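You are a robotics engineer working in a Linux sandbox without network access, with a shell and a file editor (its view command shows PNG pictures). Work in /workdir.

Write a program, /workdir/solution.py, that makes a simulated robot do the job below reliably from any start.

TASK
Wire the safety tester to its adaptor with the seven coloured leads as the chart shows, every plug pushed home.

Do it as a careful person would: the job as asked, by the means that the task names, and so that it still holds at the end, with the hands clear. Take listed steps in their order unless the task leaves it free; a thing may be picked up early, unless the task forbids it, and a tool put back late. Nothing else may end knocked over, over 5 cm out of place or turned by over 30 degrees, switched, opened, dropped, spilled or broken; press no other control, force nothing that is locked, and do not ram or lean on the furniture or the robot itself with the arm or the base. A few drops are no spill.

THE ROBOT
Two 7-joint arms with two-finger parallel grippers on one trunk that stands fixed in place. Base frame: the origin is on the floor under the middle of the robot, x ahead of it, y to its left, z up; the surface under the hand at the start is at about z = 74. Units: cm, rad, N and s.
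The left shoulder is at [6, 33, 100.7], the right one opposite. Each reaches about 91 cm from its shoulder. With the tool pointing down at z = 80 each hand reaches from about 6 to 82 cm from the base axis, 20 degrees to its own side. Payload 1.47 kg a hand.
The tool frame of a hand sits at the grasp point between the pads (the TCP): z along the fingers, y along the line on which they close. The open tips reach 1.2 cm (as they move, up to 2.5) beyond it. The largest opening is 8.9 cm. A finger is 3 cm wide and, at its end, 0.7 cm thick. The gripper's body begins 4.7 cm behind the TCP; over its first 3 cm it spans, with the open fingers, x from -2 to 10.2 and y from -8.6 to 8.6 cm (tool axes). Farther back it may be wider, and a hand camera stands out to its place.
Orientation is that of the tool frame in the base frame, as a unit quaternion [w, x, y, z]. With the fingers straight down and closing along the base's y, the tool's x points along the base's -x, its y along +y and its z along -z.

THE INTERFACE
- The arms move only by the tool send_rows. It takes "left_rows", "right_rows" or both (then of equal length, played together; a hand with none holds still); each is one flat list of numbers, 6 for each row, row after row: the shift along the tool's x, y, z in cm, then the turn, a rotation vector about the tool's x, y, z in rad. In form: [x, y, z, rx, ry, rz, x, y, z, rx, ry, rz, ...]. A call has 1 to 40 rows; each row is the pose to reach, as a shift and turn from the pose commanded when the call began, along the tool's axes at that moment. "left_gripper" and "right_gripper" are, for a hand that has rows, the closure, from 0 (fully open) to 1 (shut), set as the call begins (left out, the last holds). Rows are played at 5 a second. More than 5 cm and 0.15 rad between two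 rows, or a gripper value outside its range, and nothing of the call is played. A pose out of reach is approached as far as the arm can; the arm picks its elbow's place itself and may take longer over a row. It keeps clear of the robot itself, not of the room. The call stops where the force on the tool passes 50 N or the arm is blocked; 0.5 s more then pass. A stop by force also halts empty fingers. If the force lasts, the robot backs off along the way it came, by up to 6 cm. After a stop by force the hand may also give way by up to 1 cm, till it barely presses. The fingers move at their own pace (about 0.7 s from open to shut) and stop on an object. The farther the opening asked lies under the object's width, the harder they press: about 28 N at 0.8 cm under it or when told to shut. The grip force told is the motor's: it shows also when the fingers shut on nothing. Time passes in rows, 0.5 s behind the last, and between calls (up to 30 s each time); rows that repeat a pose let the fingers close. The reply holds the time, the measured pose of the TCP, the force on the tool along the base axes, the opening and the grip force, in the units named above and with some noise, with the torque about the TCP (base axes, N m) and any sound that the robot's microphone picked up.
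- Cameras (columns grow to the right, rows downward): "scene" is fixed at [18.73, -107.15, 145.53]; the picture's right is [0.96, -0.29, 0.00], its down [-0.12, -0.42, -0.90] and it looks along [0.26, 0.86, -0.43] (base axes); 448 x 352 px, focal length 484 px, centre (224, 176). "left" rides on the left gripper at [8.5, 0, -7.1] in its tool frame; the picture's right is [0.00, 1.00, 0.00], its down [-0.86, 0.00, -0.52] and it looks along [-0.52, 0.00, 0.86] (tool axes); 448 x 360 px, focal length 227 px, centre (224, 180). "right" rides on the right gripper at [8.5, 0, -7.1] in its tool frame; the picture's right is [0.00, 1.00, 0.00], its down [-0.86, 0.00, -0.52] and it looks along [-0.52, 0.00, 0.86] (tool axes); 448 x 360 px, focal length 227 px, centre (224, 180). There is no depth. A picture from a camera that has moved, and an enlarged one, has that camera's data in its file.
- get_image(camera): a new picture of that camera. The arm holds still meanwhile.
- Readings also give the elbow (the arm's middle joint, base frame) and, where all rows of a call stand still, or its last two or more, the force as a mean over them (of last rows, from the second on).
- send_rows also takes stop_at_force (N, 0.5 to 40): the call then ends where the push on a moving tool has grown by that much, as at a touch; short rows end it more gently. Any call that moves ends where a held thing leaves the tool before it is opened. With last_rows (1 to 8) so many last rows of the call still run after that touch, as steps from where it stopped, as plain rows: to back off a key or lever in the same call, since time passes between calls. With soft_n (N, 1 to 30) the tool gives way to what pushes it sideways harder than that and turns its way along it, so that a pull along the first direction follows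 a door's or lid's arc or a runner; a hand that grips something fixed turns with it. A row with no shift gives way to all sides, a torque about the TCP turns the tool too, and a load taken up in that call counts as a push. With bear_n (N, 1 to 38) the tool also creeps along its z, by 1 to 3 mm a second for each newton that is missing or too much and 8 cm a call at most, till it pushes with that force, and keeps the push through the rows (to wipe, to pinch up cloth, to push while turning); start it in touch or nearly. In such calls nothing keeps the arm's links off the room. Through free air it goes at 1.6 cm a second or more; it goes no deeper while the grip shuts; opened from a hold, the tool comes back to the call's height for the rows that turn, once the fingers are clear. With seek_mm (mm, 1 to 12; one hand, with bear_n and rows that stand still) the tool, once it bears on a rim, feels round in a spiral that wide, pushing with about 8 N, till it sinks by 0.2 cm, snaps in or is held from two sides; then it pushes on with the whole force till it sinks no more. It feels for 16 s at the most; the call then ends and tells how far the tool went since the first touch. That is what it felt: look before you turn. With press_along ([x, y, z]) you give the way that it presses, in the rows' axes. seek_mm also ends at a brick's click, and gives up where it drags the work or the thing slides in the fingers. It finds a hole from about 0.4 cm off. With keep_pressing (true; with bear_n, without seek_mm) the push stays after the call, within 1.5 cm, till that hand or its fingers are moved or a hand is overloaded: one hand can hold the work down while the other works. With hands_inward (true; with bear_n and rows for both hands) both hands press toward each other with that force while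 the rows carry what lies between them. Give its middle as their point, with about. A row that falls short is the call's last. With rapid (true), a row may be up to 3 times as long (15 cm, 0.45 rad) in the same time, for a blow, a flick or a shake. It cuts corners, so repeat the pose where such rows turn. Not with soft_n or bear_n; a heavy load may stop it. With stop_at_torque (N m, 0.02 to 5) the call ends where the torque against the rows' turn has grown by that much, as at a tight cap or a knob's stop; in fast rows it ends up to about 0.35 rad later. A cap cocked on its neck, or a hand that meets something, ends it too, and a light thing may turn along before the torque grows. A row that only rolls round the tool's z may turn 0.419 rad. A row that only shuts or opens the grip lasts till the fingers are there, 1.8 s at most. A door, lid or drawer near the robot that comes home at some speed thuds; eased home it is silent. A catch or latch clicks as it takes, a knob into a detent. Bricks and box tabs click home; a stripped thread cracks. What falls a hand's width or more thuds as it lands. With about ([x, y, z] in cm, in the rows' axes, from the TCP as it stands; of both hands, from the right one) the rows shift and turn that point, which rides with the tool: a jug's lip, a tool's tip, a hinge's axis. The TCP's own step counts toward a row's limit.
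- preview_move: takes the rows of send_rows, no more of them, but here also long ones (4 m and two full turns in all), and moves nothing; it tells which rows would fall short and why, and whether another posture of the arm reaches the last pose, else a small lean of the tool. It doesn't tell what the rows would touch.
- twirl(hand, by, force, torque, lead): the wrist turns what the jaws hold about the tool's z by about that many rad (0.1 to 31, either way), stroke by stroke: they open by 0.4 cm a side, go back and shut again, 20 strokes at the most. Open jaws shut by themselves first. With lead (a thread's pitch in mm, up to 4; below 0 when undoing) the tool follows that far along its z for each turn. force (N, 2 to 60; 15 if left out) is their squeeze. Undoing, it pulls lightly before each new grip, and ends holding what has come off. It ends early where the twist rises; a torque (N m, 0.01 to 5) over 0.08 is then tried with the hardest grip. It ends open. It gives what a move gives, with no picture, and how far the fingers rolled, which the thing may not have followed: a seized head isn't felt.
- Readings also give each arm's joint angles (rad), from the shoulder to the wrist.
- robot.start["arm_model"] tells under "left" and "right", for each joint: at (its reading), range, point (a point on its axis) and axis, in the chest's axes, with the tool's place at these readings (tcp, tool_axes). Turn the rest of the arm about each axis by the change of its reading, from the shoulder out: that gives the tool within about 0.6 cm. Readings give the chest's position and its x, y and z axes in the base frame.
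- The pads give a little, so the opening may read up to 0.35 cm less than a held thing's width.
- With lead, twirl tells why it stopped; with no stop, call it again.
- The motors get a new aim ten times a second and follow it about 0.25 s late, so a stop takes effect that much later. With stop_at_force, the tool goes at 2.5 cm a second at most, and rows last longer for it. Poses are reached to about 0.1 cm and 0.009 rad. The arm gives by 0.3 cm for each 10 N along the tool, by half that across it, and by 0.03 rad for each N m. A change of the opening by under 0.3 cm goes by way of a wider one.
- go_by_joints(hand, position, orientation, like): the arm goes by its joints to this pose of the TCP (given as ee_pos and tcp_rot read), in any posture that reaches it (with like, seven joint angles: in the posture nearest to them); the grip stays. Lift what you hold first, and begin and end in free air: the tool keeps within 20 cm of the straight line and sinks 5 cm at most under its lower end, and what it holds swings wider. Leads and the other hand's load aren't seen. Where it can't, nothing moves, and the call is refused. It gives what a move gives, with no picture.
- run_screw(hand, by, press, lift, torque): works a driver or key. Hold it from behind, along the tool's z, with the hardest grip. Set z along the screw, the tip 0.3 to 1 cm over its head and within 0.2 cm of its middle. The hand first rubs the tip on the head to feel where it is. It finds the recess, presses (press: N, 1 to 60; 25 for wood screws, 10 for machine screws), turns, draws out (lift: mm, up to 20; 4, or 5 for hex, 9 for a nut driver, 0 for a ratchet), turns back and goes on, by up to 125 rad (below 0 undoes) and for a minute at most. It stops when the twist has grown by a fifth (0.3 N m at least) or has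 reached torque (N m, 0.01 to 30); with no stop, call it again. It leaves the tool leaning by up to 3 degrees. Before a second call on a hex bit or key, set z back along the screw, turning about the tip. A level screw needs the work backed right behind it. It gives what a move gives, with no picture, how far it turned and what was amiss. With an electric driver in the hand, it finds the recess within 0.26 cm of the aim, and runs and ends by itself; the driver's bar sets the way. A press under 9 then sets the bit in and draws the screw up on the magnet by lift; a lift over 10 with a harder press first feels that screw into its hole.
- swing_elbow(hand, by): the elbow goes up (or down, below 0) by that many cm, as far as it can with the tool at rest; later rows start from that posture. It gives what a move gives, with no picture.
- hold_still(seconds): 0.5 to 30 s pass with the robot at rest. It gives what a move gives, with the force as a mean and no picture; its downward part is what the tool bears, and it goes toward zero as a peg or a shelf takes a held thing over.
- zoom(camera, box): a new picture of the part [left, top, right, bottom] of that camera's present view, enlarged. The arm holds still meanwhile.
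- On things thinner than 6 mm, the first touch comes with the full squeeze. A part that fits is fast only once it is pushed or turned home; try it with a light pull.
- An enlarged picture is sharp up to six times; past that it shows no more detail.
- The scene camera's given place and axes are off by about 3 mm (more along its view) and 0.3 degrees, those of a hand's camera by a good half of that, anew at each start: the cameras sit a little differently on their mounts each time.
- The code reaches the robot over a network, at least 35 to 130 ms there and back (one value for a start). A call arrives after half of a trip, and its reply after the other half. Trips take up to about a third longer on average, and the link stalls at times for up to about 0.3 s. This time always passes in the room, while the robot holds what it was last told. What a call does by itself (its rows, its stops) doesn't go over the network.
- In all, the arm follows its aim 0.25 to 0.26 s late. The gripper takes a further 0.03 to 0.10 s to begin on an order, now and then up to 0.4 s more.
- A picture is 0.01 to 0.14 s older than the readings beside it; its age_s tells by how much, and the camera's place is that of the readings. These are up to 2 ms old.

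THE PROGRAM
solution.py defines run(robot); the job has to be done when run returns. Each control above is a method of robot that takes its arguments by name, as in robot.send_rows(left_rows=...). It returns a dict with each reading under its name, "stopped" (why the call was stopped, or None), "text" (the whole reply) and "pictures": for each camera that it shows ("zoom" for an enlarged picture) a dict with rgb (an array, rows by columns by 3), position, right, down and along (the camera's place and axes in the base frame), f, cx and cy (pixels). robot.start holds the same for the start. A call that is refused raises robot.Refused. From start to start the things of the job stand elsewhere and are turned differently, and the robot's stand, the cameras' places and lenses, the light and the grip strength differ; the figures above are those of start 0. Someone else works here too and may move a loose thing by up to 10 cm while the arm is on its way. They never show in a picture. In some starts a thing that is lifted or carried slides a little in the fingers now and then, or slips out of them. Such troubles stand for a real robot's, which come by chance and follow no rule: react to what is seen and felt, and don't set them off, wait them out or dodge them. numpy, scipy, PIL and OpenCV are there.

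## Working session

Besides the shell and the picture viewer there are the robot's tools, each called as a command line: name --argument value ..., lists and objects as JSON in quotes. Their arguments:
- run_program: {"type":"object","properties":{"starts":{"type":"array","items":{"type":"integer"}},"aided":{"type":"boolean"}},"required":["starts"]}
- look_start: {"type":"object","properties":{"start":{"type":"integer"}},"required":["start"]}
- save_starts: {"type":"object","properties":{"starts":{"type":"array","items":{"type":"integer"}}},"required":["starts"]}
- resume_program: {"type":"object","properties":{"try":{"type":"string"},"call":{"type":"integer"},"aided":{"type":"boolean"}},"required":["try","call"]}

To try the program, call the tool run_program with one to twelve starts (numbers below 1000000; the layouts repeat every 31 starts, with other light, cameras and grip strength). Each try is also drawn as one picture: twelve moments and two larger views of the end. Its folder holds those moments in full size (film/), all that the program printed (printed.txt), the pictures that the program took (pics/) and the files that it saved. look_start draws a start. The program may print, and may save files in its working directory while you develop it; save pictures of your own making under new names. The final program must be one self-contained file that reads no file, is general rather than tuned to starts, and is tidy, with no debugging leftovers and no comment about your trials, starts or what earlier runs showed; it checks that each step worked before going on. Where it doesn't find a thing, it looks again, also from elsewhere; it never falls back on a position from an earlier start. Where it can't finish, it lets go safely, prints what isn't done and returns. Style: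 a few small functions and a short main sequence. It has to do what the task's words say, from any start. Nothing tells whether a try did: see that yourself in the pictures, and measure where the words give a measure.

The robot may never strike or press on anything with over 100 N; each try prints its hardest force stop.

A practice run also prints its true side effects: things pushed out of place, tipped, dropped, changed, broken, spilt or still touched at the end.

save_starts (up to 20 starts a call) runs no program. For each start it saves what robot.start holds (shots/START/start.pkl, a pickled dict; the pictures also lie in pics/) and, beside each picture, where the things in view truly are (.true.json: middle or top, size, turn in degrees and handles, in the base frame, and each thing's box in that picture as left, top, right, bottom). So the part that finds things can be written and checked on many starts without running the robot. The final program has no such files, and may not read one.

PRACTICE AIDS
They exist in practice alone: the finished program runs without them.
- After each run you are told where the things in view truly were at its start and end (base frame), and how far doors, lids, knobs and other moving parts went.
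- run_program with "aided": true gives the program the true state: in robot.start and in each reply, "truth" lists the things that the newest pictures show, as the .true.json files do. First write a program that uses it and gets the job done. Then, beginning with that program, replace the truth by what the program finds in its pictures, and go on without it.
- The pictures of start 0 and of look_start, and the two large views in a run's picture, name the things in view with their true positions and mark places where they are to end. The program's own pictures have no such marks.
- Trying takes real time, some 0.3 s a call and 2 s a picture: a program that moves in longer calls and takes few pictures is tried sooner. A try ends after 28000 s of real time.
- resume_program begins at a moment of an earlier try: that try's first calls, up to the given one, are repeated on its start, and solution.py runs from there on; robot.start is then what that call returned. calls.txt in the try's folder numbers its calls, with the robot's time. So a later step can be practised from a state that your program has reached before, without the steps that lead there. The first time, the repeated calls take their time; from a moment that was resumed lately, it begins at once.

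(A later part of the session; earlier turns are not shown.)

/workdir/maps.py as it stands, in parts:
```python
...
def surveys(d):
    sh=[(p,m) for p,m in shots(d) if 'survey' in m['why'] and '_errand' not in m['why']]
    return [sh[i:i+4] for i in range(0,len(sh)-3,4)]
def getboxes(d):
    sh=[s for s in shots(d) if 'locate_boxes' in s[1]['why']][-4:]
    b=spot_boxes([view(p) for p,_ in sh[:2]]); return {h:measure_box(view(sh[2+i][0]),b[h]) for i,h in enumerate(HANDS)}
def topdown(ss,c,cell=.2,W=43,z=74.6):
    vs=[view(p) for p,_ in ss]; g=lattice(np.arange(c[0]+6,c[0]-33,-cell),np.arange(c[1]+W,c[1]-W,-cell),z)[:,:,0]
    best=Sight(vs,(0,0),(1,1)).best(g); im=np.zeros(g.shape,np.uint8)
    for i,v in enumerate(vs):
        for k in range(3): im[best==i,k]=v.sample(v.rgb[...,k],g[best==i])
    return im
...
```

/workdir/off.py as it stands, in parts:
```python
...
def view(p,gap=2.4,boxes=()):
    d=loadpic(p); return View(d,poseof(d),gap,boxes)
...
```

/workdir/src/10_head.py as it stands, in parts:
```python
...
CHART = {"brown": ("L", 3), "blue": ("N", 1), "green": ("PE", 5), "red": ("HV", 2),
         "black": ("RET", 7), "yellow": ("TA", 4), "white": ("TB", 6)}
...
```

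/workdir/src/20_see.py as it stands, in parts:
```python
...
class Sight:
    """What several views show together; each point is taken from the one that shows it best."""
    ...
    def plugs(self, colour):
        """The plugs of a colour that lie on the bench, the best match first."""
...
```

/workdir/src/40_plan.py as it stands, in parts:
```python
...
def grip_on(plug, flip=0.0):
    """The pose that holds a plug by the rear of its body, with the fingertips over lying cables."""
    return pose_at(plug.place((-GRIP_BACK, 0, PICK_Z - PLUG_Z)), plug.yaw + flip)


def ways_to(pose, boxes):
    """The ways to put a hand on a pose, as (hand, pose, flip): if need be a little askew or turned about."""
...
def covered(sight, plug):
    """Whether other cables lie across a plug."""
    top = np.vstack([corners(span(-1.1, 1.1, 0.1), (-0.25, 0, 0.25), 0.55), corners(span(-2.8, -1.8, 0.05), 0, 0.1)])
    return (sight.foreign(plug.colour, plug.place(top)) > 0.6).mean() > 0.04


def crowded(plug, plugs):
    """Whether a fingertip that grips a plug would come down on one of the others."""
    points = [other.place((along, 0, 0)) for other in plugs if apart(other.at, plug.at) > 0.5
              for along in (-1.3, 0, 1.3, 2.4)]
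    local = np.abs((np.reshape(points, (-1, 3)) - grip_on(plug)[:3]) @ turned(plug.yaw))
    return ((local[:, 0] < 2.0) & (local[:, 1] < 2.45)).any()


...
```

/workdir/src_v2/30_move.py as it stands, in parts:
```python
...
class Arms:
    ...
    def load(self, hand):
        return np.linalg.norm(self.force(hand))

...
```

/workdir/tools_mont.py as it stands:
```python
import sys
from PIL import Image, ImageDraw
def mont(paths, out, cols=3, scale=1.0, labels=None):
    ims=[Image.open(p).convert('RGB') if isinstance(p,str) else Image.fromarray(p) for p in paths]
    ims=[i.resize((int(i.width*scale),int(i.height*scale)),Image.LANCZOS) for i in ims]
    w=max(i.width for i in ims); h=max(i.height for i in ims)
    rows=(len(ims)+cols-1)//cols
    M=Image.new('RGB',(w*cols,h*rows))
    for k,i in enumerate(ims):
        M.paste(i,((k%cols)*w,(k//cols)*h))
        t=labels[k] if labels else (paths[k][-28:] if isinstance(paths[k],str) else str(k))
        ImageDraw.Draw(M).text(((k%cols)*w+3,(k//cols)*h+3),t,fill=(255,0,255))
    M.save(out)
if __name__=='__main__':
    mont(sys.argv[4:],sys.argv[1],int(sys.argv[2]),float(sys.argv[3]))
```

```bash
cd /workdir && cat src/50_job.py; cat build.sh; cat dbg.py src/dbg.py 2>/dev/null
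```

```text
# ---------------------------------------------------------------- the job

SURVEY_ZOOMS = ([15, 25, 240, 206], [208, 25, 433, 206])
HOVER_ZOOM, GRIP_ZOOM, SOCKET_ZOOM = [112, 60, 336, 240], [149, 170, 299, 290], [140, 105, 308, 240]

# Where the hands watch the bench from: how far before the panels, how far to each side, at what lean.
VIEWPOINTS = ((29, 21, 0.2), (26, 32, 0.25), (27, 19, -0.05))
MAX_STEPS, PATIENCE = 70, 9


def locate_boxes(arms):
    """Spots both boxes from afar, then measures each with the camera of the hand on its side."""
    for x, spread, lean in ((44, 15, 0.45), (38, 20, 0.5), (50, 16, 0.55)):
        arms.move_both({hand: [pose_at((x, SIDE[hand] * spread, CLEAR_Z + 3), 0, lean)] for hand in HANDS}, WORK_GAP)
        boxes = spot_boxes([arms.look(hand, [0, 0, 448, 360]) for hand in HANDS])
        for hand in HANDS if boxes else ():
            arms.approach(hand, pose_at(boxes[hand].middle + (-16, 0, 11.5), 0, 0.65))
            boxes[hand] = measure_box(arms.look(hand, SOCKET_ZOOM), boxes[hand])
        if boxes and all(boxes.values()):
            return boxes
    return None


class Wiring:
    """The state of the job and the steps that advance it."""

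    def __init__(self, arms, boxes):
        self.arms, self.boxes = arms, boxes
        self.middle = (boxes["left"].middle + boxes["right"].middle) / 2
        self.current, self.stalls, self.setbacks, self.tangled = None, Counter(), [], set()

    def open_sides(self, colour):
        return [side for side in SIDE if colour not in self.boxes[side].filled]

    def missing(self):
        return [(colour, side) for colour in CHART for side in self.open_sides(colour)]

    def failures(self, plug):
        """How often a plug wasn't got from where it lies; the count starts over so that all ways recur."""
        return sum(old.colour == plug.colour and apart(old.at, plug.at) < 2 for old in self.setbacks) % 4

    # Looking

    def survey(self, back, spread, lean):
        arms, (x, y, _) = self.arms, self.middle
        watch = {hand: eased(hand, pose_at((x - back, y + SIDE[hand] * spread, BENCH_Z + 36), 0, lean)) for hand in HANDS}
        arms.move_both({hand: [arms.raised(hand), watch[hand]] for hand in HANDS}, WORK_GAP)
        arms.mend_posture(watch)
        views = [arms.look(hand, zoom, self.boxes.values()) for hand in HANDS for zoom in SURVEY_ZOOMS]
        return Sight(views, (x - 46, y - 60), (x + 16, y + 56))

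    def loose(self, sight, colour):
        plugs = [plug for plug in sight.plugs(colour) if self.failures(plug) < 3]
        return plugs[:len(self.open_sides(colour))]

    def inspect(self, hand, pose, zoom):
        return Sight([self.arms.look(hand, zoom, self.boxes.values())], pose[:2] - 12, pose[:2] + 12, close=True)

    def hover(self, hand, pose):
        """Looks at the bench from just above a grip."""
        self.arms.approach(hand, at_height(pose, CLEAR_Z), at_height(pose, HOVER_Z), gap=WORK_GAP)
        return self.inspect(hand, pose, HOVER_ZOOM)

    # Choosing

    def next_lead(self, sight, plugs):
        """The lead that is begun, else one that lies free and in the middle, with few plugs in its way."""
        NOTE('loose', ' '.join('%s(%.0f,%.0f %.1f m%.1f)' % (p.colour[:3], *p.at[:2], p.yaw, p.match) for p in plugs))

        def cost(colour):
            own = [plug for plug in plugs if plug.colour == colour]
            others = [plug for plug in plugs if in_the_way(self.boxes, colour, plug)]
            awkward = sum(covered(sight, plug) or crowded(plug, plugs) for plug in own + others)
            hindering = sum(any(in_the_way(self.boxes, other, plug) for other, _ in self.missing()) for plug in own)
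            unseen = len(self.open_sides(colour)) - len(own)
            way = np.mean([abs(plug.at[1] - self.middle[1]) for plug in own] or 20)
            return (2 * len(others) - 2 * hindering + 3 * awkward + 6 * unseen + 0.3 * way
                    + 4 * max(self.stalls[colour] - PATIENCE, 0) - 14 * (colour == self.current))

        NOTE('costs', {c[:3]: round(float(cost(c)), 1) for c in CHART if self.open_sides(c)})
        return min(filter(self.open_sides, CHART), key=cost)

    def errands(self, sight, colour, plugs):
        """Allots a lead's loose plugs to the boxes, the one farther left to the tester."""
        ends = dict(zip(self.open_sides(colour), sorted(plugs, key=lambda plug: -plug.at[1])))
        places = {side: ends[side].at if side in ends else self.boxes[side].socket(colour) for side in SIDE}
        return [Errand(sight, self.boxes, plug, side, places[OTHER[side]]) for side, plug in ends.items()]

    def clearing_errand(self, sight, plugs):
        """The laying aside of a plug that is in the current lead's way, if there is one."""
        errands = [errand for colour in CHART for errand in self.errands(sight, colour, self.loose(sight, colour))
                   if in_the_way(self.boxes, self.current, errand.plug) and self.stalls[self.current] < PATIENCE]
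        for errand in errands:
            errand.ready = False
        return min(errands, default=None, key=lambda errand: covered(sight, errand.plug) or crowded(errand.plug, plugs))

    def wiring_errand(self, sight):
        """The current lead's plug to move now. If one isn't seen from anywhere, its cable's end stands in."""
        colour, sides = self.current, self.open_sides(self.current)
        for viewpoint in VIEWPOINTS[1:]:
            if len(self.loose(sight, colour)) < len(sides):
                sight = self.survey(*viewpoint)
        plugs = self.loose(sight, colour)
        if len(plugs) < len(sides):
            plugs.append(sight.far_end(colour, plugs[0].at if plugs else self.boxes[OTHER[sides[0]]].socket(colour)))
            NOTE('far end', colour, plugs[-1] and (plugs[-1].at, plugs[-1].yaw))
        return max(self.errands(sight, colour, filter(None, plugs)), default=None,
                   key=lambda errand: (not errand.plug.match, errand.ready, apart(errand.plug.at, errand.socket)))

    # Handling

    def step(self):
        """Moves one plug: out of the current lead's way, home if it can go there, else to a better place."""
        sight = self.survey(*VIEWPOINTS[0])
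        plugs = [plug for colour in CHART for plug in self.loose(sight, colour)]
        wired = [colour for colour in CHART if not self.open_sides(colour)]
        self.tangled |= {plug.colour for plug in plugs if wired and clearance(self.boxes, wired, plug.at) < 1}
        self.current = self.next_lead(sight, plugs)
        self.stalls[self.current] += 1
        errand = self.clearing_errand(sight, plugs) or self.wiring_errand(sight)
        if errand and not self.fetch(errand):
            self.setbacks.append(errand.plug)
        self.arms.wary = False

    def fetch(self, errand):
        """Takes a plug and delivers it, or draws it out if it can't be gripped; true if it was taken."""
        NOTE('advance', errand.colour, errand.side, errand.plug.at, '%.2f' % errand.plug.yaw, 'ready', errand.ready, errand.grip(), errand.takers, 'stalls', self.stalls[errand.colour], 'fails', self.failures(errand.plug), 'for', self.current, 'tangled', errand.colour in self.tangled)
        if not errand.grip() or not errand.plug.match or self.failures(errand.plug) > 1:
            return self.draw_out(errand)
        hand, flip = errand.grip()
        close = self.hover(hand, eased(hand, grip_on(errand.plug, flip)))
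        plug = min(close.plugs(errand.colour), key=lambda seen: apart(seen.at, errand.plug.at), default=None)
        if plug is None or apart(plug.at, errand.plug.at) > 2.5 or abs(wrap(plug.yaw - errand.plug.yaw)) > 0.5:
            NOTE('moved', plug and (plug.at, plug.yaw))
            return False
        NOTE('close', plug.at, '%.2f m%.2f clutter %.3f' % (plug.yaw, plug.match, clutter(close, plug.colour, grip_on(plug))), 'covered', covered(close, plug), 'crowded', crowded(plug, [seen for colour in CHART for seen in close.plugs(colour)]))
        if covered(close, plug) or crowded(plug, [seen for colour in CHART for seen in close.plugs(colour)]):
            return self.draw_out(errand)
        grip = eased(hand, grip_on(plug, flip))
        if not self.take(hand, grip, flip, plug.colour):
            self.arms.let_go(hand)
            return False
        if errand.direct(hand, flip) and self.plug_in(hand, errand.colour, errand.side):
            return True
        return self.lay_down(hand, errand.resting_pose(hand, flip), grip)

    def take(self, hand, grip, flip, colour):
        """Grips a plug, checks its width and colour and slides it back from under anything on its pin."""
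        if not BODY_WIDTH[0] < self.arms.close_on(hand, grip) < BODY_WIDTH[1]:
            return False
        close, ahead = self.inspect(hand, grip, GRIP_ZOOM), np.cos(flip)
        top = [shifted(grip, ahead * (GRIP_BACK + along), up=PLUG_Z + 0.55 - PICK_Z)[:3] for along in span(-1, 1, 0.1)]
        tints = (colour, "grey") if colour in MAY_LOOK_GREY else (colour,)
        self.arms.wary = colour in self.tangled
        NOTE('held own %.2f' % sum(close.share(tint, np.array(top)).mean() for tint in tints))
        return (sum(close.share(tint, np.array(top)).mean() for tint in tints) > 0.4
                and self.arms.move(hand, shifted(grip, -2 * ahead, up=0.6), shifted(grip, -3 * ahead, up=3), step=2))

    def carry(self, hand, goal):
        """Takes what a hand holds over to a pose, above the other plugs and well in front of the boxes."""
        here, lane = self.arms.goal[hand], self.middle[0] - 10
        over = [eased(hand, pose_at((min(pose[0], lane), pose[1], CLEAR_Z), pose[3])) for pose in (here, goal)]
        return self.arms.approach(hand, at_height(here, CLEAR_Z - 4), *over, shifted(goal, up=1.5), goal, step=3.2)

    def lay_down(self, hand, pose, origin):
        """Lays the held plug at a pose or, if its cable won't let it get there, back where it was."""
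        arms = self.arms
        laid = pose is not None and arms.holds(hand) and self.carry(hand, shifted(pose, up=0.2))
        if not laid and arms.holds(hand):
            self.carry(hand, shifted(origin, up=0.2))
        NOTE('lay_down', pose, 'gap %.2f' % arms.gap(hand), laid)
        arms.let_go(hand)
        return laid

    def plug_in(self, hand, colour, side):
        """Feels the held plug into its socket and pushes until it snaps; else backs off with it."""
        arms, box = self.arms, self.boxes[side]
        seat = grip_on(box.plug(colour))
        ready = shifted(seat, -PIN - 0.8, up=0.1)
        if not self.carry(hand, ready) or arms.gap(hand) < BODY_WIDTH[0]:
            NOTE('lost on the way gap %.2f' % arms.gap(hand), arms.reading[f"{hand}_force"])
            return False
        arms.trim(hand, ready)
        home = arms.push(hand, FIRM, rows=3, seek_mm=7)
        NOTE('seek', colour, side, (arms.pose(hand) - seat)[:4], home)
        if not (home or arms.holds(hand) and arms.push(hand, HARD)):
            arms.look(hand, [168, 215, 280, 305])  # DEV
            arms.move(hand, shifted(ready, -1), step=1.5)
            return False
        NOTE('seated', (arms.pose(hand) - seat)[:4])
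        box.middle[1] += 0.7 * np.clip(arms.pose(hand)[1] - seat[1], -0.2, 0.2)
        box.filled.add(colour)
        self.stalls[colour] = 0
        arms.let_go(hand, RELEASE_GAP)
        return True

    def draw_out(self, errand):
        """Pulls a plug that can't be gripped into the open by a free stretch of its cable."""
        pinches = errand.pinches(wish=4 + 3 * (len(self.setbacks) // 3 % 4))[:8]
        tows = ((pinch, errand.tow(*pinch)) for pinch in pinches)
        pinch, path = next((tow for tow in tows if tow[1]), (None, None))
        NOTE('draw_out', errand.colour, len(pinches), pinch, path and path[-1])
        if path is None:
            return
        arms, (hand, pose, _, _) = self.arms, pinch
        close, offsets = self.hover(hand, pose), span(-2, 2, 0.1)
        lines = pose[:3] + lattice(span(-1, 1, 0.2), offsets, CABLE_Z - PINCH_Z)[:, :, 0] @ turned(pose[3]).T
        evidence = close.share(errand.colour, lines).mean(0)
        pose = shifted(pose, left=offsets[(evidence - 0.05 * np.abs(offsets)).argmax()])
        held = evidence.max() > 0.3 and CABLE_WIDTH[0] < arms.close_on(hand, pose) < CABLE_WIDTH[1]
        arms.wary = True
        if held:
            arms.approach(hand, *path, step=1.5)
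        NOTE('towed', held, 'evidence %.2f' % evidence.max(), arms.pose(hand), arms.reading['stopped'])
        arms.let_go(hand)

    def press_all(self):
        """Takes hold of each plug that went in and presses it home; one that is gone counts as loose again."""
        arms = self.arms
        for box in self.boxes.values():
            for colour in sorted(box.filled, key=lambda colour: box.socket(colour)[1]):
                seat = grip_on(box.plug(colour))
                hand = takers(seat)[0]
                arms.approach(hand, arms.raised(hand), at_height(seat, CLEAR_Z), gap=RELEASE_GAP)
                gap = arms.close_on(hand, seat)
                if gap < BODY_WIDTH[0]:
                    box.filled.remove(colour)
                elif gap < BODY_WIDTH[1]:
                    arms.push(hand, FIRM)
                NOTE('press', colour, box.side, 'gap %.2f' % gap, (arms.pose(hand) - seat)[:4])
                arms.let_go(hand, RELEASE_GAP)

    def complete(self):
        """Works until all plugs are in, and goes over them whenever they may have been pulled."""
        for _ in range(MAX_STEPS):
            self.step()
            if self.arms.strained:
                self.press_all()
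                self.arms.strained = False
            if not self.missing():
                return


def run(robot):
    arms, job = Arms(robot), None
    try:
        arms.mend_posture(REST)
        boxes = locate_boxes(arms)
        if boxes:
            job = Wiring(arms, boxes)
            job.complete()
    except robot.Refused as refusal:
        print("The robot refused a move:", refusal)
    arms.park()
    if job is None:
        print("Not done: the tester and the adaptor weren't found.")
    elif job.missing():
        print("Not plugged in:", ", ".join(f"{colour} at the {BOX_NAME[side]}" for colour, side in job.missing()))
    else:
        print("All fourteen plugs are home.")
cd /workdir; cat src/[0-9]*.py dbg.py > solution.py; python3 -c "import solution"


# ---- development logging
import json, time, pickle
np.set_printoptions(precision=2, suppress=True, linewidth=200)
class Logged:
    def __init__(s, r): s.r=r; s.start=r.start; s.Refused=r.Refused; s.n=0; s.t0=time.time(); s.log=open('log.txt','w'); s.last=r.start
    def __getattr__(s, name):
        def f(**k):
            t=time.time(); r=getattr(s.r,name)(**k); s.n+=1
            if 'left_ee_pos' in r: s.last=r
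            if r.get('pictures'):
                json.dump({'truth':r.get('truth'),'hand':k.get('camera'),'gap':s.last.get(str(k.get('camera'))+'_finger_gap'),'why':WHY()},open('t%03d.json'%s.n,'w'))
                s.log.write('%03d %s %s %s\n'%(s.n,name,k,WHY()))
            else:
                hs=[h for h in HANDS if h+'_rows' in k or k.get('hand')==h] or HANDS
                ex=[l for l in r['text'].split('\n') if l and not l.startswith(('left_','right_','clock','chest','left joints','right joints','stops so far'))]
                s.log.write('%03d t%.1f r%.0f(%.1f) %s %s n%d %s %s %s\n'%(s.n,r.get('clock',0),time.time()-s.t0,time.time()-t,WHY(),name[:4],len(k.get(hs[0]+'_rows',[]))//6,
                    {a:b for a,b in k.items() if 'rows' not in a and 'gripper' not in a} or '',
                    ' | '.join('%s %s y%.2f F%s g%.2f j %s'%(h[0],r[h+'_ee_pos'],2*np.arctan2(-r[h+'_tcp_rot'][1],r[h+'_tcp_rot'][2]),r[h+'_force'],r[h+'_finger_gap'],np.round(r[h+'_joint angles'],1)[[0,3,6]]) for h in hs if h+'_ee_pos' in r),ex or ''))
            s.log.flush()
            return r
        return f
def WHY():
    import traceback
    return '>'.join(f.name for f in traceback.extract_stack() if f.name not in ('f','WHY','send','move','move_both','<genexpr>','<listcomp>','<dictcomp>','<module>','run','look') and 'solution' in f.filename)[-40:]
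_run=run
def NOTE(*a):
    LOG.log.write('   # '+' '.join(str(x) for x in a)+'\n'); LOG.log.flush()
def run(robot):
    global LOG
    LOG=Logged(robot); _run(LOG)
```

View /workdir/start0/pics/000_scene.png

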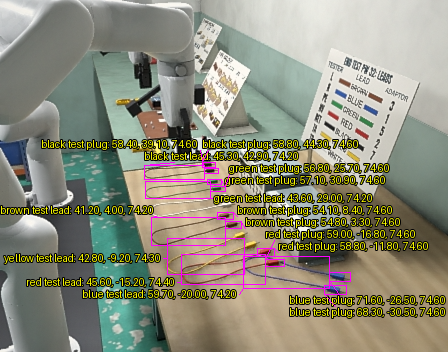

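```bash
cd /workdir && ls; ls runs | tail -30; cat maps.py; cat brief.py; cat fake.py
```

```text
an_col.py
an_col2.py
an_lay.py
brief.py
build.sh
creep.py
dbg.py
fake.py
geo.py
kin.py
lay2.py
lib0.py
maps.py
off.py
pics
pics.py
probe_tail.py
runs
seeks.py
shots
solution.py
src
src_v2
start0
t1.py
t10.py
t11.py
t2.py
t3.py
t4.py
t5.py
t6.py
t7.py
t8.py
t9.py
tmp
tools_mont.py
008_start18
008_start21
008_start25
008_start28
008_start3
008_start42
008_start46
008_start7
009_start0
010_start0
010_start13
010_start21
011_start0
011_start18
011_start21
011_start25
011_start3
011_start46
012_start3
013_start18
014_start0
014_start13
014_start16
014_start18
014_start21
014_start25
014_start3
014_start4
014_start7
014_start9
"""python3 maps.py RUN first last | RUN a,b,c : top-down composites of each step's first survey -> tmp/a.png"""
import sys,re
from off import *
from tools_mont import mont
def surveys(d):
    sh=[(p,m) for p,m in shots(d) if 'survey' in m['why'] and '_errand' not in m['why']]
    return [sh[i:i+4] for i in range(0,len(sh)-3,4)]
def getboxes(d):
    sh=[s for s in shots(d) if 'locate_boxes' in s[1]['why']][-4:]
    b=spot_boxes([view(p) for p,_ in sh[:2]]); return {h:measure_box(view(sh[2+i][0]),b[h]) for i,h in enumerate(HANDS)}
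def topdown(ss,c,cell=.2,W=43,z=74.6):
    vs=[view(p) for p,_ in ss]; g=lattice(np.arange(c[0]+6,c[0]-33,-cell),np.arange(c[1]+W,c[1]-W,-cell),z)[:,:,0]
    best=Sight(vs,(0,0),(1,1)).best(g); im=np.zeros(g.shape,np.uint8)
    for i,v in enumerate(vs):
        for k in range(3): im[best==i,k]=v.sample(v.rgb[...,k],g[best==i])
    return im
if __name__=='__main__':
    d='runs/'+sys.argv[1]; b=getboxes(d); c=(b['left'].middle+b['right'].middle)/2; S=surveys(d)
    ks=list(range(int(sys.argv[2]),min(int(sys.argv[3]),len(S)))) if len(sys.argv)>3 else [int(k) for k in sys.argv[2].split(',')]
    cell=.2 if len(ks)>12 else .15
    mont([topdown(S[k],c,cell) for k in ks],'tmp/a.png',4 if len(ks)>12 else 3,1,['%d/%d'%(k,S[k][0][1]['n']) for k in ks]); print(len(S))
"""python3 brief.py RUN [first last]: one line a step"""
import sys,re
L=open('runs/'+sys.argv[1]+'/log.txt').read().split('\n'); steps=[]; n=0
def nums(s): return [float(x) for x in re.findall(r'-?\d+\.?\d*(?:e-?\d+)?',s)]
for l in L:
    if re.match(r'\d+ ',l):
        n=int(l.split()[0])
        if steps:
            if 'heard: pop' in l: steps[-1]+=' POP@%d'%n
            if 'thud' in l: steps[-1]+=' THUD@%d'%n
            if ' go_b ' in l: steps[-1]+=' MEND'
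            if 'out of reach' in l: steps[-1]+=' REACH@%d'%n
            if 'left the tool' in l: steps[-1]+=' SLIP@%d'%n
            if 'changed by as much' in l: steps[-1]+=' touch@%d(%s)'%(n,l.split()[3].replace('>approach','').split('>')[-2])
            if re.search(r"passed its limit|blocked",l): steps[-1]+=' STOP@%d(%s)'%(n,l.split()[3][-18:])
        continue
    w=l.split()
    if len(w)<2: continue
    k=w[1]
    if k=='loose': steps.append('%d/%d'%(len(steps),n))
    elif k=='advance':
        v=nums(l[l.index('['):]); f=w[w.index('for')+1]; g=re.search(r"\('(\w)\w+', ([\d.]+)\)",l)
        steps[-1]+=' %s>%s (%.0f,%.0f %.1f)%s'%(w[2][:3],w[3][0].upper(),v[0],v[1],v[3],' for '+f[:3] if f!=w[2] else '' if 'ready True' in l else ' nr')+(' '+g[1]+('f' if g[2]!='0' else '') if g else ' nohand')+(' T' if 'tangled True' in l else '')
    elif k=='close': steps[-1]+=(' COVERED' if 'covered True' in l else '')+(' CROWDED' if 'crowded True' in l else '')
    elif k=='moved': steps[-1]+=' moved'+('None' if 'None' in l else '')
    elif k=='close_on':
        v=nums(l)
        if not 1.1<v[0]<1.3: steps[-1]+=' g%.2f'%v[0]
    elif k=='held': steps[-1]+='' if float(w[3])>.4 else ' own%s'%w[3]
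    elif k=='seek': v=nums(l); steps[-1]+='' if 'True' in l else ' noseek(%.1f,%.1f,%.1f)'%tuple(v[:3])
    elif k=='seated': steps[-1]+=' HOME'
    elif k=='lay_down': v=nums(l); steps[-1]+=' lay(None)' if 'None' in l else ' lay(%.0f,%.0f %.1f)'%(v[0],v[1],v[3])+('' if 'True' in l else 'FAILED')
    elif k=='lost': steps[-1]+=' LOST g%s'%w[6]
    elif k=='draw_out': steps[-1]+=' draw[%s]'%w[3]+(' none' if 'None' in l else '')
    elif k=='towed': v=nums(l); steps[-1]+=(' tow(%.0f,%.0f)'%(v[1],v[2]) if w[2]=='True' else ' notow e%.1f'%v[0])
    elif k=='far': steps[-1]+=' FAR'+('None' if 'None' in l else '')
    elif k=='hooked': steps[-1]+=' HOOK'
    elif k=='press': steps[-1]+=' P' if 1<float(w[5])<1.35 else ' PRESS(%s %s %s)'%(w[2],w[3],w[5])
a,z=(int(sys.argv[2]),int(sys.argv[3])) if len(sys.argv)>2 else (0,99)
print('\n'.join(steps[a:z]))
"""Dry run: a fake robot that replays saved pictures, to catch coding errors."""
import sys,numpy as np,pickle,off
import solution as S
from scipy.spatial.transform import Rotation as R
d=sys.argv[1]; sh=off.shots(d)
class Fake:
    class Refused(Exception): pass
    def __init__(s):
        s.start=pickle.load(open('shots/0/start.pkl','rb')); s.r=dict(s.start); s.r['pictures']={}; s.r['stopped']=None; s.k=0
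    def send_rows(s,**k):
        r=dict(s.r); r['text']='heard: snap' if 'seek_mm' in k else ''
        for h in S.HANDS:
            if h+'_rows' in k:
                rows=np.reshape(k[h+'_rows'],(-1,6)); assert len(rows)<=40
                p=np.vstack([np.zeros(6),rows]); assert np.linalg.norm(np.diff(p[:,:3],axis=0),axis=1).max()<5.001
                assert (R.from_rotvec(p[:-1,3:]).inv()*R.from_rotvec(p[1:,3:])).magnitude().max()<.15
                q=r[h+'_tcp_rot']; Q=R.from_quat([*q[1:],q[0]]); r[h+'_ee_pos']=np.round(r[h+'_ee_pos']+Q.apply(rows[-1,:3]),2).tolist()
                q=(Q*R.from_rotvec(rows[-1,3:])).as_quat(); r[h+'_tcp_rot']=[q[3],*q[:3]]
                if h+'_gripper' in k: r[h+'_finger_gap']=max(8.9*(1-k[h+'_gripper']),float(sys.argv[2]))
        s.r=r; return r
    def go_by_joints(s,hand,position,orientation,like):
        s.r=dict(s.r); s.r[hand+'_ee_pos']=position; s.r[hand+'_tcp_rot']=orientation; s.r[hand+'_joint angles']=like; return s.r
    def zoom(s,camera,box):
        # warp the saved survey pictures onto the new camera through the bench plane
        import cv2
        s.k+=1
        if s.k<=4: return {'text':'','pictures':{'zoom':off.loadpic(sh[s.k-1][0])}}
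        q=s.r[camera+'_tcp_rot']; Q=R.from_quat([*q[1:],q[0]]); z=448/(box[2]-box[0])
        pic=dict(position=s.r[camera+'_ee_pos']+Q.apply([8.5,0,-7.1]),right=Q.apply([0,1,0]),down=Q.apply([-.8557,0,-.5175]),along=Q.apply([-.5175,0,.8557]),f=227.3*z,cx=(224-box[0])*z,cy=(180-box[1])*z)
        u,v=np.meshgrid(np.arange(448),np.arange(360)); ray=pic['along']+((u-pic['cx'])/pic['f'])[...,None]*pic['right']+((v-pic['cy'])/pic['f'])[...,None]*pic['down']
        P=pic['position']+ray*((74.6-pic['position'][2])/ray[...,2])[...,None]; im=np.zeros((360,448,3))
        for i in (4,7):
            w=off.view(sh[i][0]); ok=w.sample(w.clear,P)>.99
            im[ok]=np.stack([w.sample(w.rgb[...,c],P) for c in range(3)],-1)[ok]
        return {'text':'','pictures':{'zoom':dict(pic,rgb=im)}}
import os; os.makedirs('tmp/fake',exist_ok=True); f=Fake(); sh=[(os.path.abspath(p),m) for p,m in sh]; os.chdir('tmp/fake'); S.MAX_STEPS=int(sys.argv[3]); S.run(f)
```

```bash
cd /workdir && cat > firsts.py <<'E'
import sys
from maps import *
runs=sys.argv[2:]; k=int(sys.argv[1]); ims=[]
for r in runs:
    d='runs/'+r; b=getboxes(d); c=(b['left'].middle+b['right'].middle)/2; S=surveys(d)
    im=topdown(S[k][:4] if k<len(S) else S[-1],c,.2,W=56)
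    ims.append(im); print(r,c)
mont(ims,'tmp/a.png',3,1,runs)
E
python3 firsts.py 0 014_start0 014_start3 014_start4 014_start7 014_start9 014_start13 014_start16 014_start18 014_start21 014_start25 008_start28 008_start42; cat off.py | head -60
```

```text
014_start0 [64.57  5.03 78.5 ]
014_start3 [69.46  4.94 78.5 ]
014_start4 [69.52 -4.91 78.5 ]
014_start7 [54.6   0.09 78.5 ]
014_start9 [64.72 -9.99 78.5 ]
014_start13 [69.78 -0.01 78.5 ]
014_start16 [ 64.78 -15.05  78.5 ]
014_start18 [69.69 -5.12 78.5 ]
014_start21 [59.53 -5.02 78.5 ]
014_start25 [64.69  4.96 78.5 ]
import json, glob, numpy as np, cv2, time, os
from PIL import Image
from scipy.spatial.transform import Rotation
G={'NOTE':lambda *a: print('  #',*a)}
for f in sorted(glob.glob('/workdir/src/[0-9]*.py')): exec(compile(open(f).read(),f,'exec'),G)
globals().update({k:v for k,v in G.items() if not k.startswith('__')})
np.set_printoptions(precision=2,suppress=True,linewidth=200)
def loadpic(p):
    d=json.load(open(p.replace('.png','.json'))); d['rgb']=np.array(Image.open(p).convert('RGB')); return d
def poseof(d):
    r,dn,a=[np.array(d[k]) for k in ('right','down','along')]
    x=-0.8557*dn-0.5175*a; z=-0.5175*dn+0.8557*a
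    p=np.array(d['position'])-8.5*x+7.1*z
    return np.array([*p,np.arctan2(-r[0],r[1]),np.arcsin(-x[2])])
def view(p,gap=2.4,boxes=()):
    d=loadpic(p); return View(d,poseof(d),gap,boxes)
PAL={'brown':(150,70,30),'blue':(0,0,255),'green':(0,200,0),'red':(255,0,0),'black':(0,0,0),'yellow':(255,255,0),'white':(255,255,255),'grey':(0,200,200),'wood':(130,120,110)}
def labels(v):
    im=sum(v.shares[n][...,None]*np.array(c) for n,c in PAL.items())
    im[v.open==0]=im[v.open==0]*.4+np.array([80,0,80]); return im.clip(0,255).astype(np.uint8)
def draw(v,im,p,s=1,col=(255,0,255),pitch=0):
    for part in (BODY_SHAPE,*TAIL_SHAPE,PIN_SHAPE):
        uv=(v.project(p.at+part@turned(p.yaw,pitch).T)+.5)*s-.5
        cv2.polylines(im,[cv2.convexHull((uv*16).astype(np.int32))],True,col,1,cv2.LINE_AA,4)
    uv=v.project(p.at)*s; cv2.putText(im,'%s%.2f'%(p.colour[:3],p.match),(int(uv[0])+6,int(uv[1])),0,.33,(255,0,255))
def shots(d):
    """(png path, meta) for each picture the program took."""
    ps=[p for p in sorted(glob.glob(d+'/pics/*.png'),key=lambda p:int(os.path.basename(p).split('_')[0])) if not os.path.basename(p).startswith('000_')]
    ts=sorted(glob.glob(d+'/t[0-9]*.json'),key=lambda p:int(os.path.basename(p)[1:-5]))
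    return [(p,dict(json.load(open(t)),n=int(os.path.basename(t)[1:-5]))) for p,t in zip(ps,ts)]
def trueplugs(metas):
    T={}
    for m in metas:
        for e in m['truth'] or []:
            if 'test plug' in e['name']:
                y=np.deg2rad(e['yaw']+90); T[(e['name'],round(e['centre'][0]),round(e['centre'][1]))]=Plug(e['name'].split()[0],np.array(e['centre'])-.38*heading(y),y)
    return list(T.values())Traceback (most recent call last):
  File "/workdir/firsts.py", line 5, in <module>
    d='runs/'+r; b=getboxes(d); c=(b['left'].middle+b['right'].middle)/2; S=surveys(d)
                   ~~~~~~~~^^^
  File "/workdir/maps.py", line 10, in getboxes
    b=spot_boxes([view(p) for p,_ in sh[:2]]); return {h:measure_box(view(sh[2+i][0]),b[h]) for i,h in enumerate(HANDS)}
  File "/workdir/src/20_see.py", line 142, in spot_boxes
    score = np.mean([np.roll(discs / seen, -step, 1) for step in steps], 0)
                     ~~~~~~~^^^^^^^^^^^^^^^^^^^^^^^^
    axis = normalize_axis_tuple(axis, a.ndim, allow_duplicate=True)
    axis = tuple(normalize_axis_index(ax, ndim, argname) for ax in axis)
    axis = tuple(normalize_axis_index(ax, ndim, argname) for ax in axis)
                 ~~~~~~~~~~~~~~~~~~~~^^^^^^^^^^^^^^^^^^^
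numpy.exceptions.AxisError: axis 1 is out of bounds for array of dimension 0
```

View /workdir/tmp/a.png

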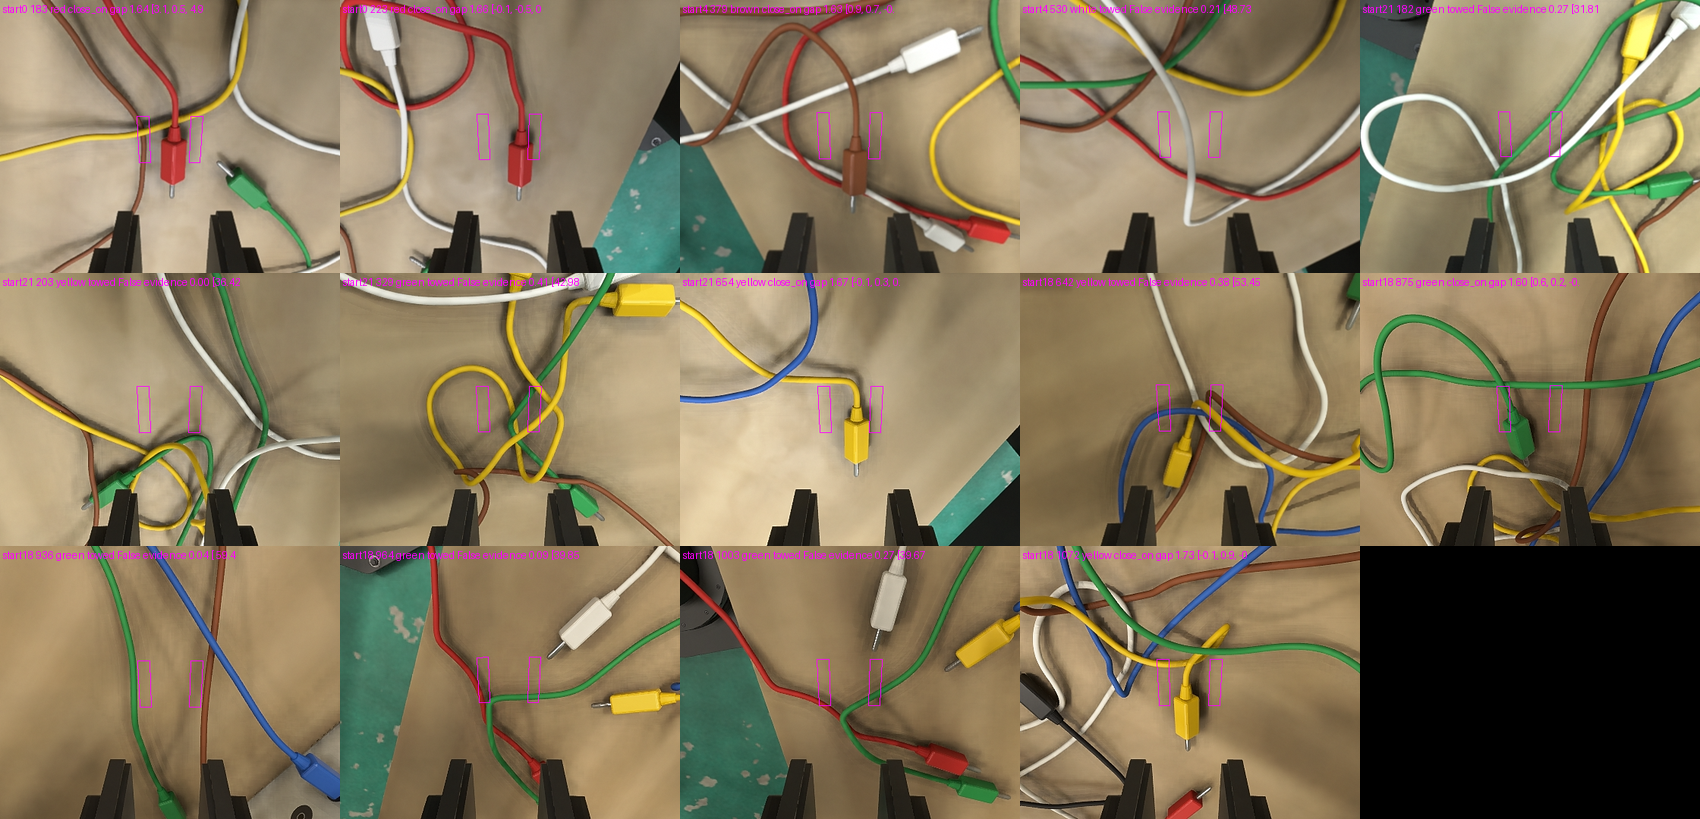

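```bash
cd /workdir && python3 firsts.py 0 014_start0 014_start3 014_start4 014_start7 014_start9 014_start13 014_start16 014_start18 014_start21 014_start25 >/dev/null; ls shots/0; python3 -c "
import json
d=json.load(open('shots/0/pics/000_scene.true.json')) if __import__('os').path.exists('shots/0/pics/000_scene.true.json') else None
print(json.dumps(d)[:1500])"
```

```text
pics
start.pkl
{"time_s": 0.0, "things": [{"name": "brown test lead", "centre": [41.2, 4.0, 74.2], "corners": [[52.6, 3.0, 74.6], [51.8, 8.1, 74.6], [32.7, 5.6, 74.2], [33.4, -0.1, 74.2]], "top_z": 74.6, "box": [151, 217, 225, 245]}, {"name": "brown test plug", "centre": [54.1, 8.4, 74.6], "size": [1.2, 1.2, 5.0], "yaw": -82.0, "tilt": 90, "foot_top_z": [74.0, 75.2], "box": [217, 212, 233, 219]}, {"name": "brown test plug", "centre": [54.8, 3.3, 74.6], "size": [1.2, 1.2, 5.0], "yaw": -82.0, "tilt": 90, "foot_top_z": [74.0, 75.2], "box": [225, 221, 241, 228]}, {"name": "blue test lead", "centre": [59.7, -20.0, 74.2], "corners": [[69.8, -25.1, 74.6], [55.2, -12.8, 74.2], [51.6, -16.4, 74.2], [66.5, -29.0, 74.6]], "top_z": 74.6, "box": [243, 256, 329, 288]}, {"name": "blue test plug", "centre": [71.6, -26.5, 74.6], "size": [1.2, 1.2, 5.0], "yaw": -130.0, "tilt": 90, "foot_top_z": [74.0, 75.2], "box": [329, 272, 350, 281]}, {"name": "blue test plug", "centre": [68.3, -30.5, 74.6], "size": [1.2, 1.2, 5.0], "yaw": -130.0, "tilt": 90, "foot_top_z": [74.0, 75.2], "box": [324, 285, 346, 294]}, {"name": "green test lead", "centre": [43.6, 29.0, 74.2], "corners": [[54.5, 25.9, 74.6], [54.8, 31.1, 74.6], [35.3, 32.0, 74.2], [35.2, 26.5, 74.2]], "top_z": 74.6, "box": [145, 181, 210, 198]}, {"name": "green test plug", "centre": [57.1, 30.9, 74.6], "size": [1.2, 1.2, 5.0], "yaw": -93.0, "tilt": 90, "foot_top_z":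 [74.0, 75.2], "box": [207, 179, 221, 184]}, {"name": "green test plug", "centre": [56.8, 25.7,
```

View /workdir/tmp/a.png

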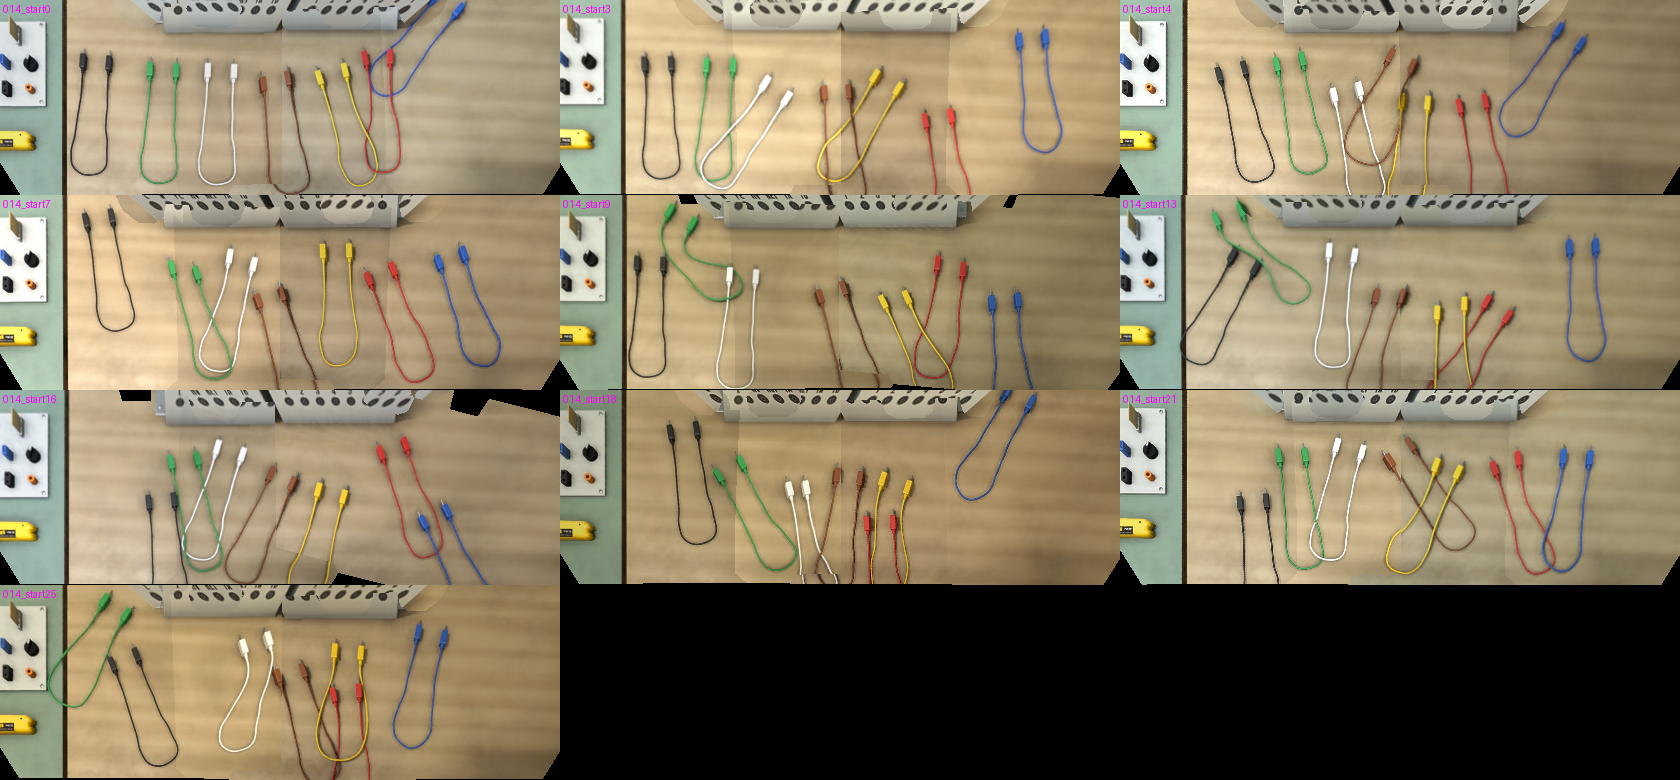

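```bash
cd /workdir && cat > first_sights.py <<'E'
"""Caches first-survey sights of runs for offline planning tests."""
import sys,pickle
from maps import *
def sight_at(r,k=0):
    d='runs/'+r; b=getboxes(d); c=(b['left'].middle+b['right'].middle)/2; S=surveys(d)
    return b,c,Sight([view(p,2.4,b.values()) for p,_ in S[k]],(c[0]-46,c[1]-60),(c[0]+16,c[1]+56)),S[k]
R14=['014_start%d'%k for k in (0,3,4,7,9,13,16,18,21,25)]
if __name__=='__main__':
  for r in R14:
    b,c,s,_=sight_at(r); P=[p for col in CHART for p in s.plugs(col)[:2]]
    print(r,len(P),'covered',[(p.colour,p.at[:2].round()) for p in P if covered(s,p)],'crowded',[p.colour for p in P if crowded(p,P)],'nogrip',[p.colour for p in P if not ways_to(grip_on(p),b)])
E
python3 first_sights.py; grep -h "# press" runs/014_*/log.txt | awk '{print $6}' | sort | uniq -c; grep -h -B4 "# press" runs/014_start21/log.txt | head -24 | cut -c1-260
```

```text
014_start0 13 covered [] crowded [] nogrip []
014_start3 14 covered [] crowded [] nogrip []
014_start4 14 covered [('white', array([58.,  3.]))] crowded [] nogrip ['brown']
014_start7 14 covered [] crowded [] nogrip []
014_start9 14 covered [] crowded [] nogrip []
014_start13 14 covered [] crowded [] nogrip []
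014_start16 14 covered [] crowded [] nogrip ['red', 'red']
014_start18 14 covered [] crowded [] nogrip ['black']
014_start21 14 covered [] crowded [] nogrip []
014_start25 14 covered [] crowded [] nogrip []
      1 1.19
      1 1.20
      2 1.21
      1 1.23
```

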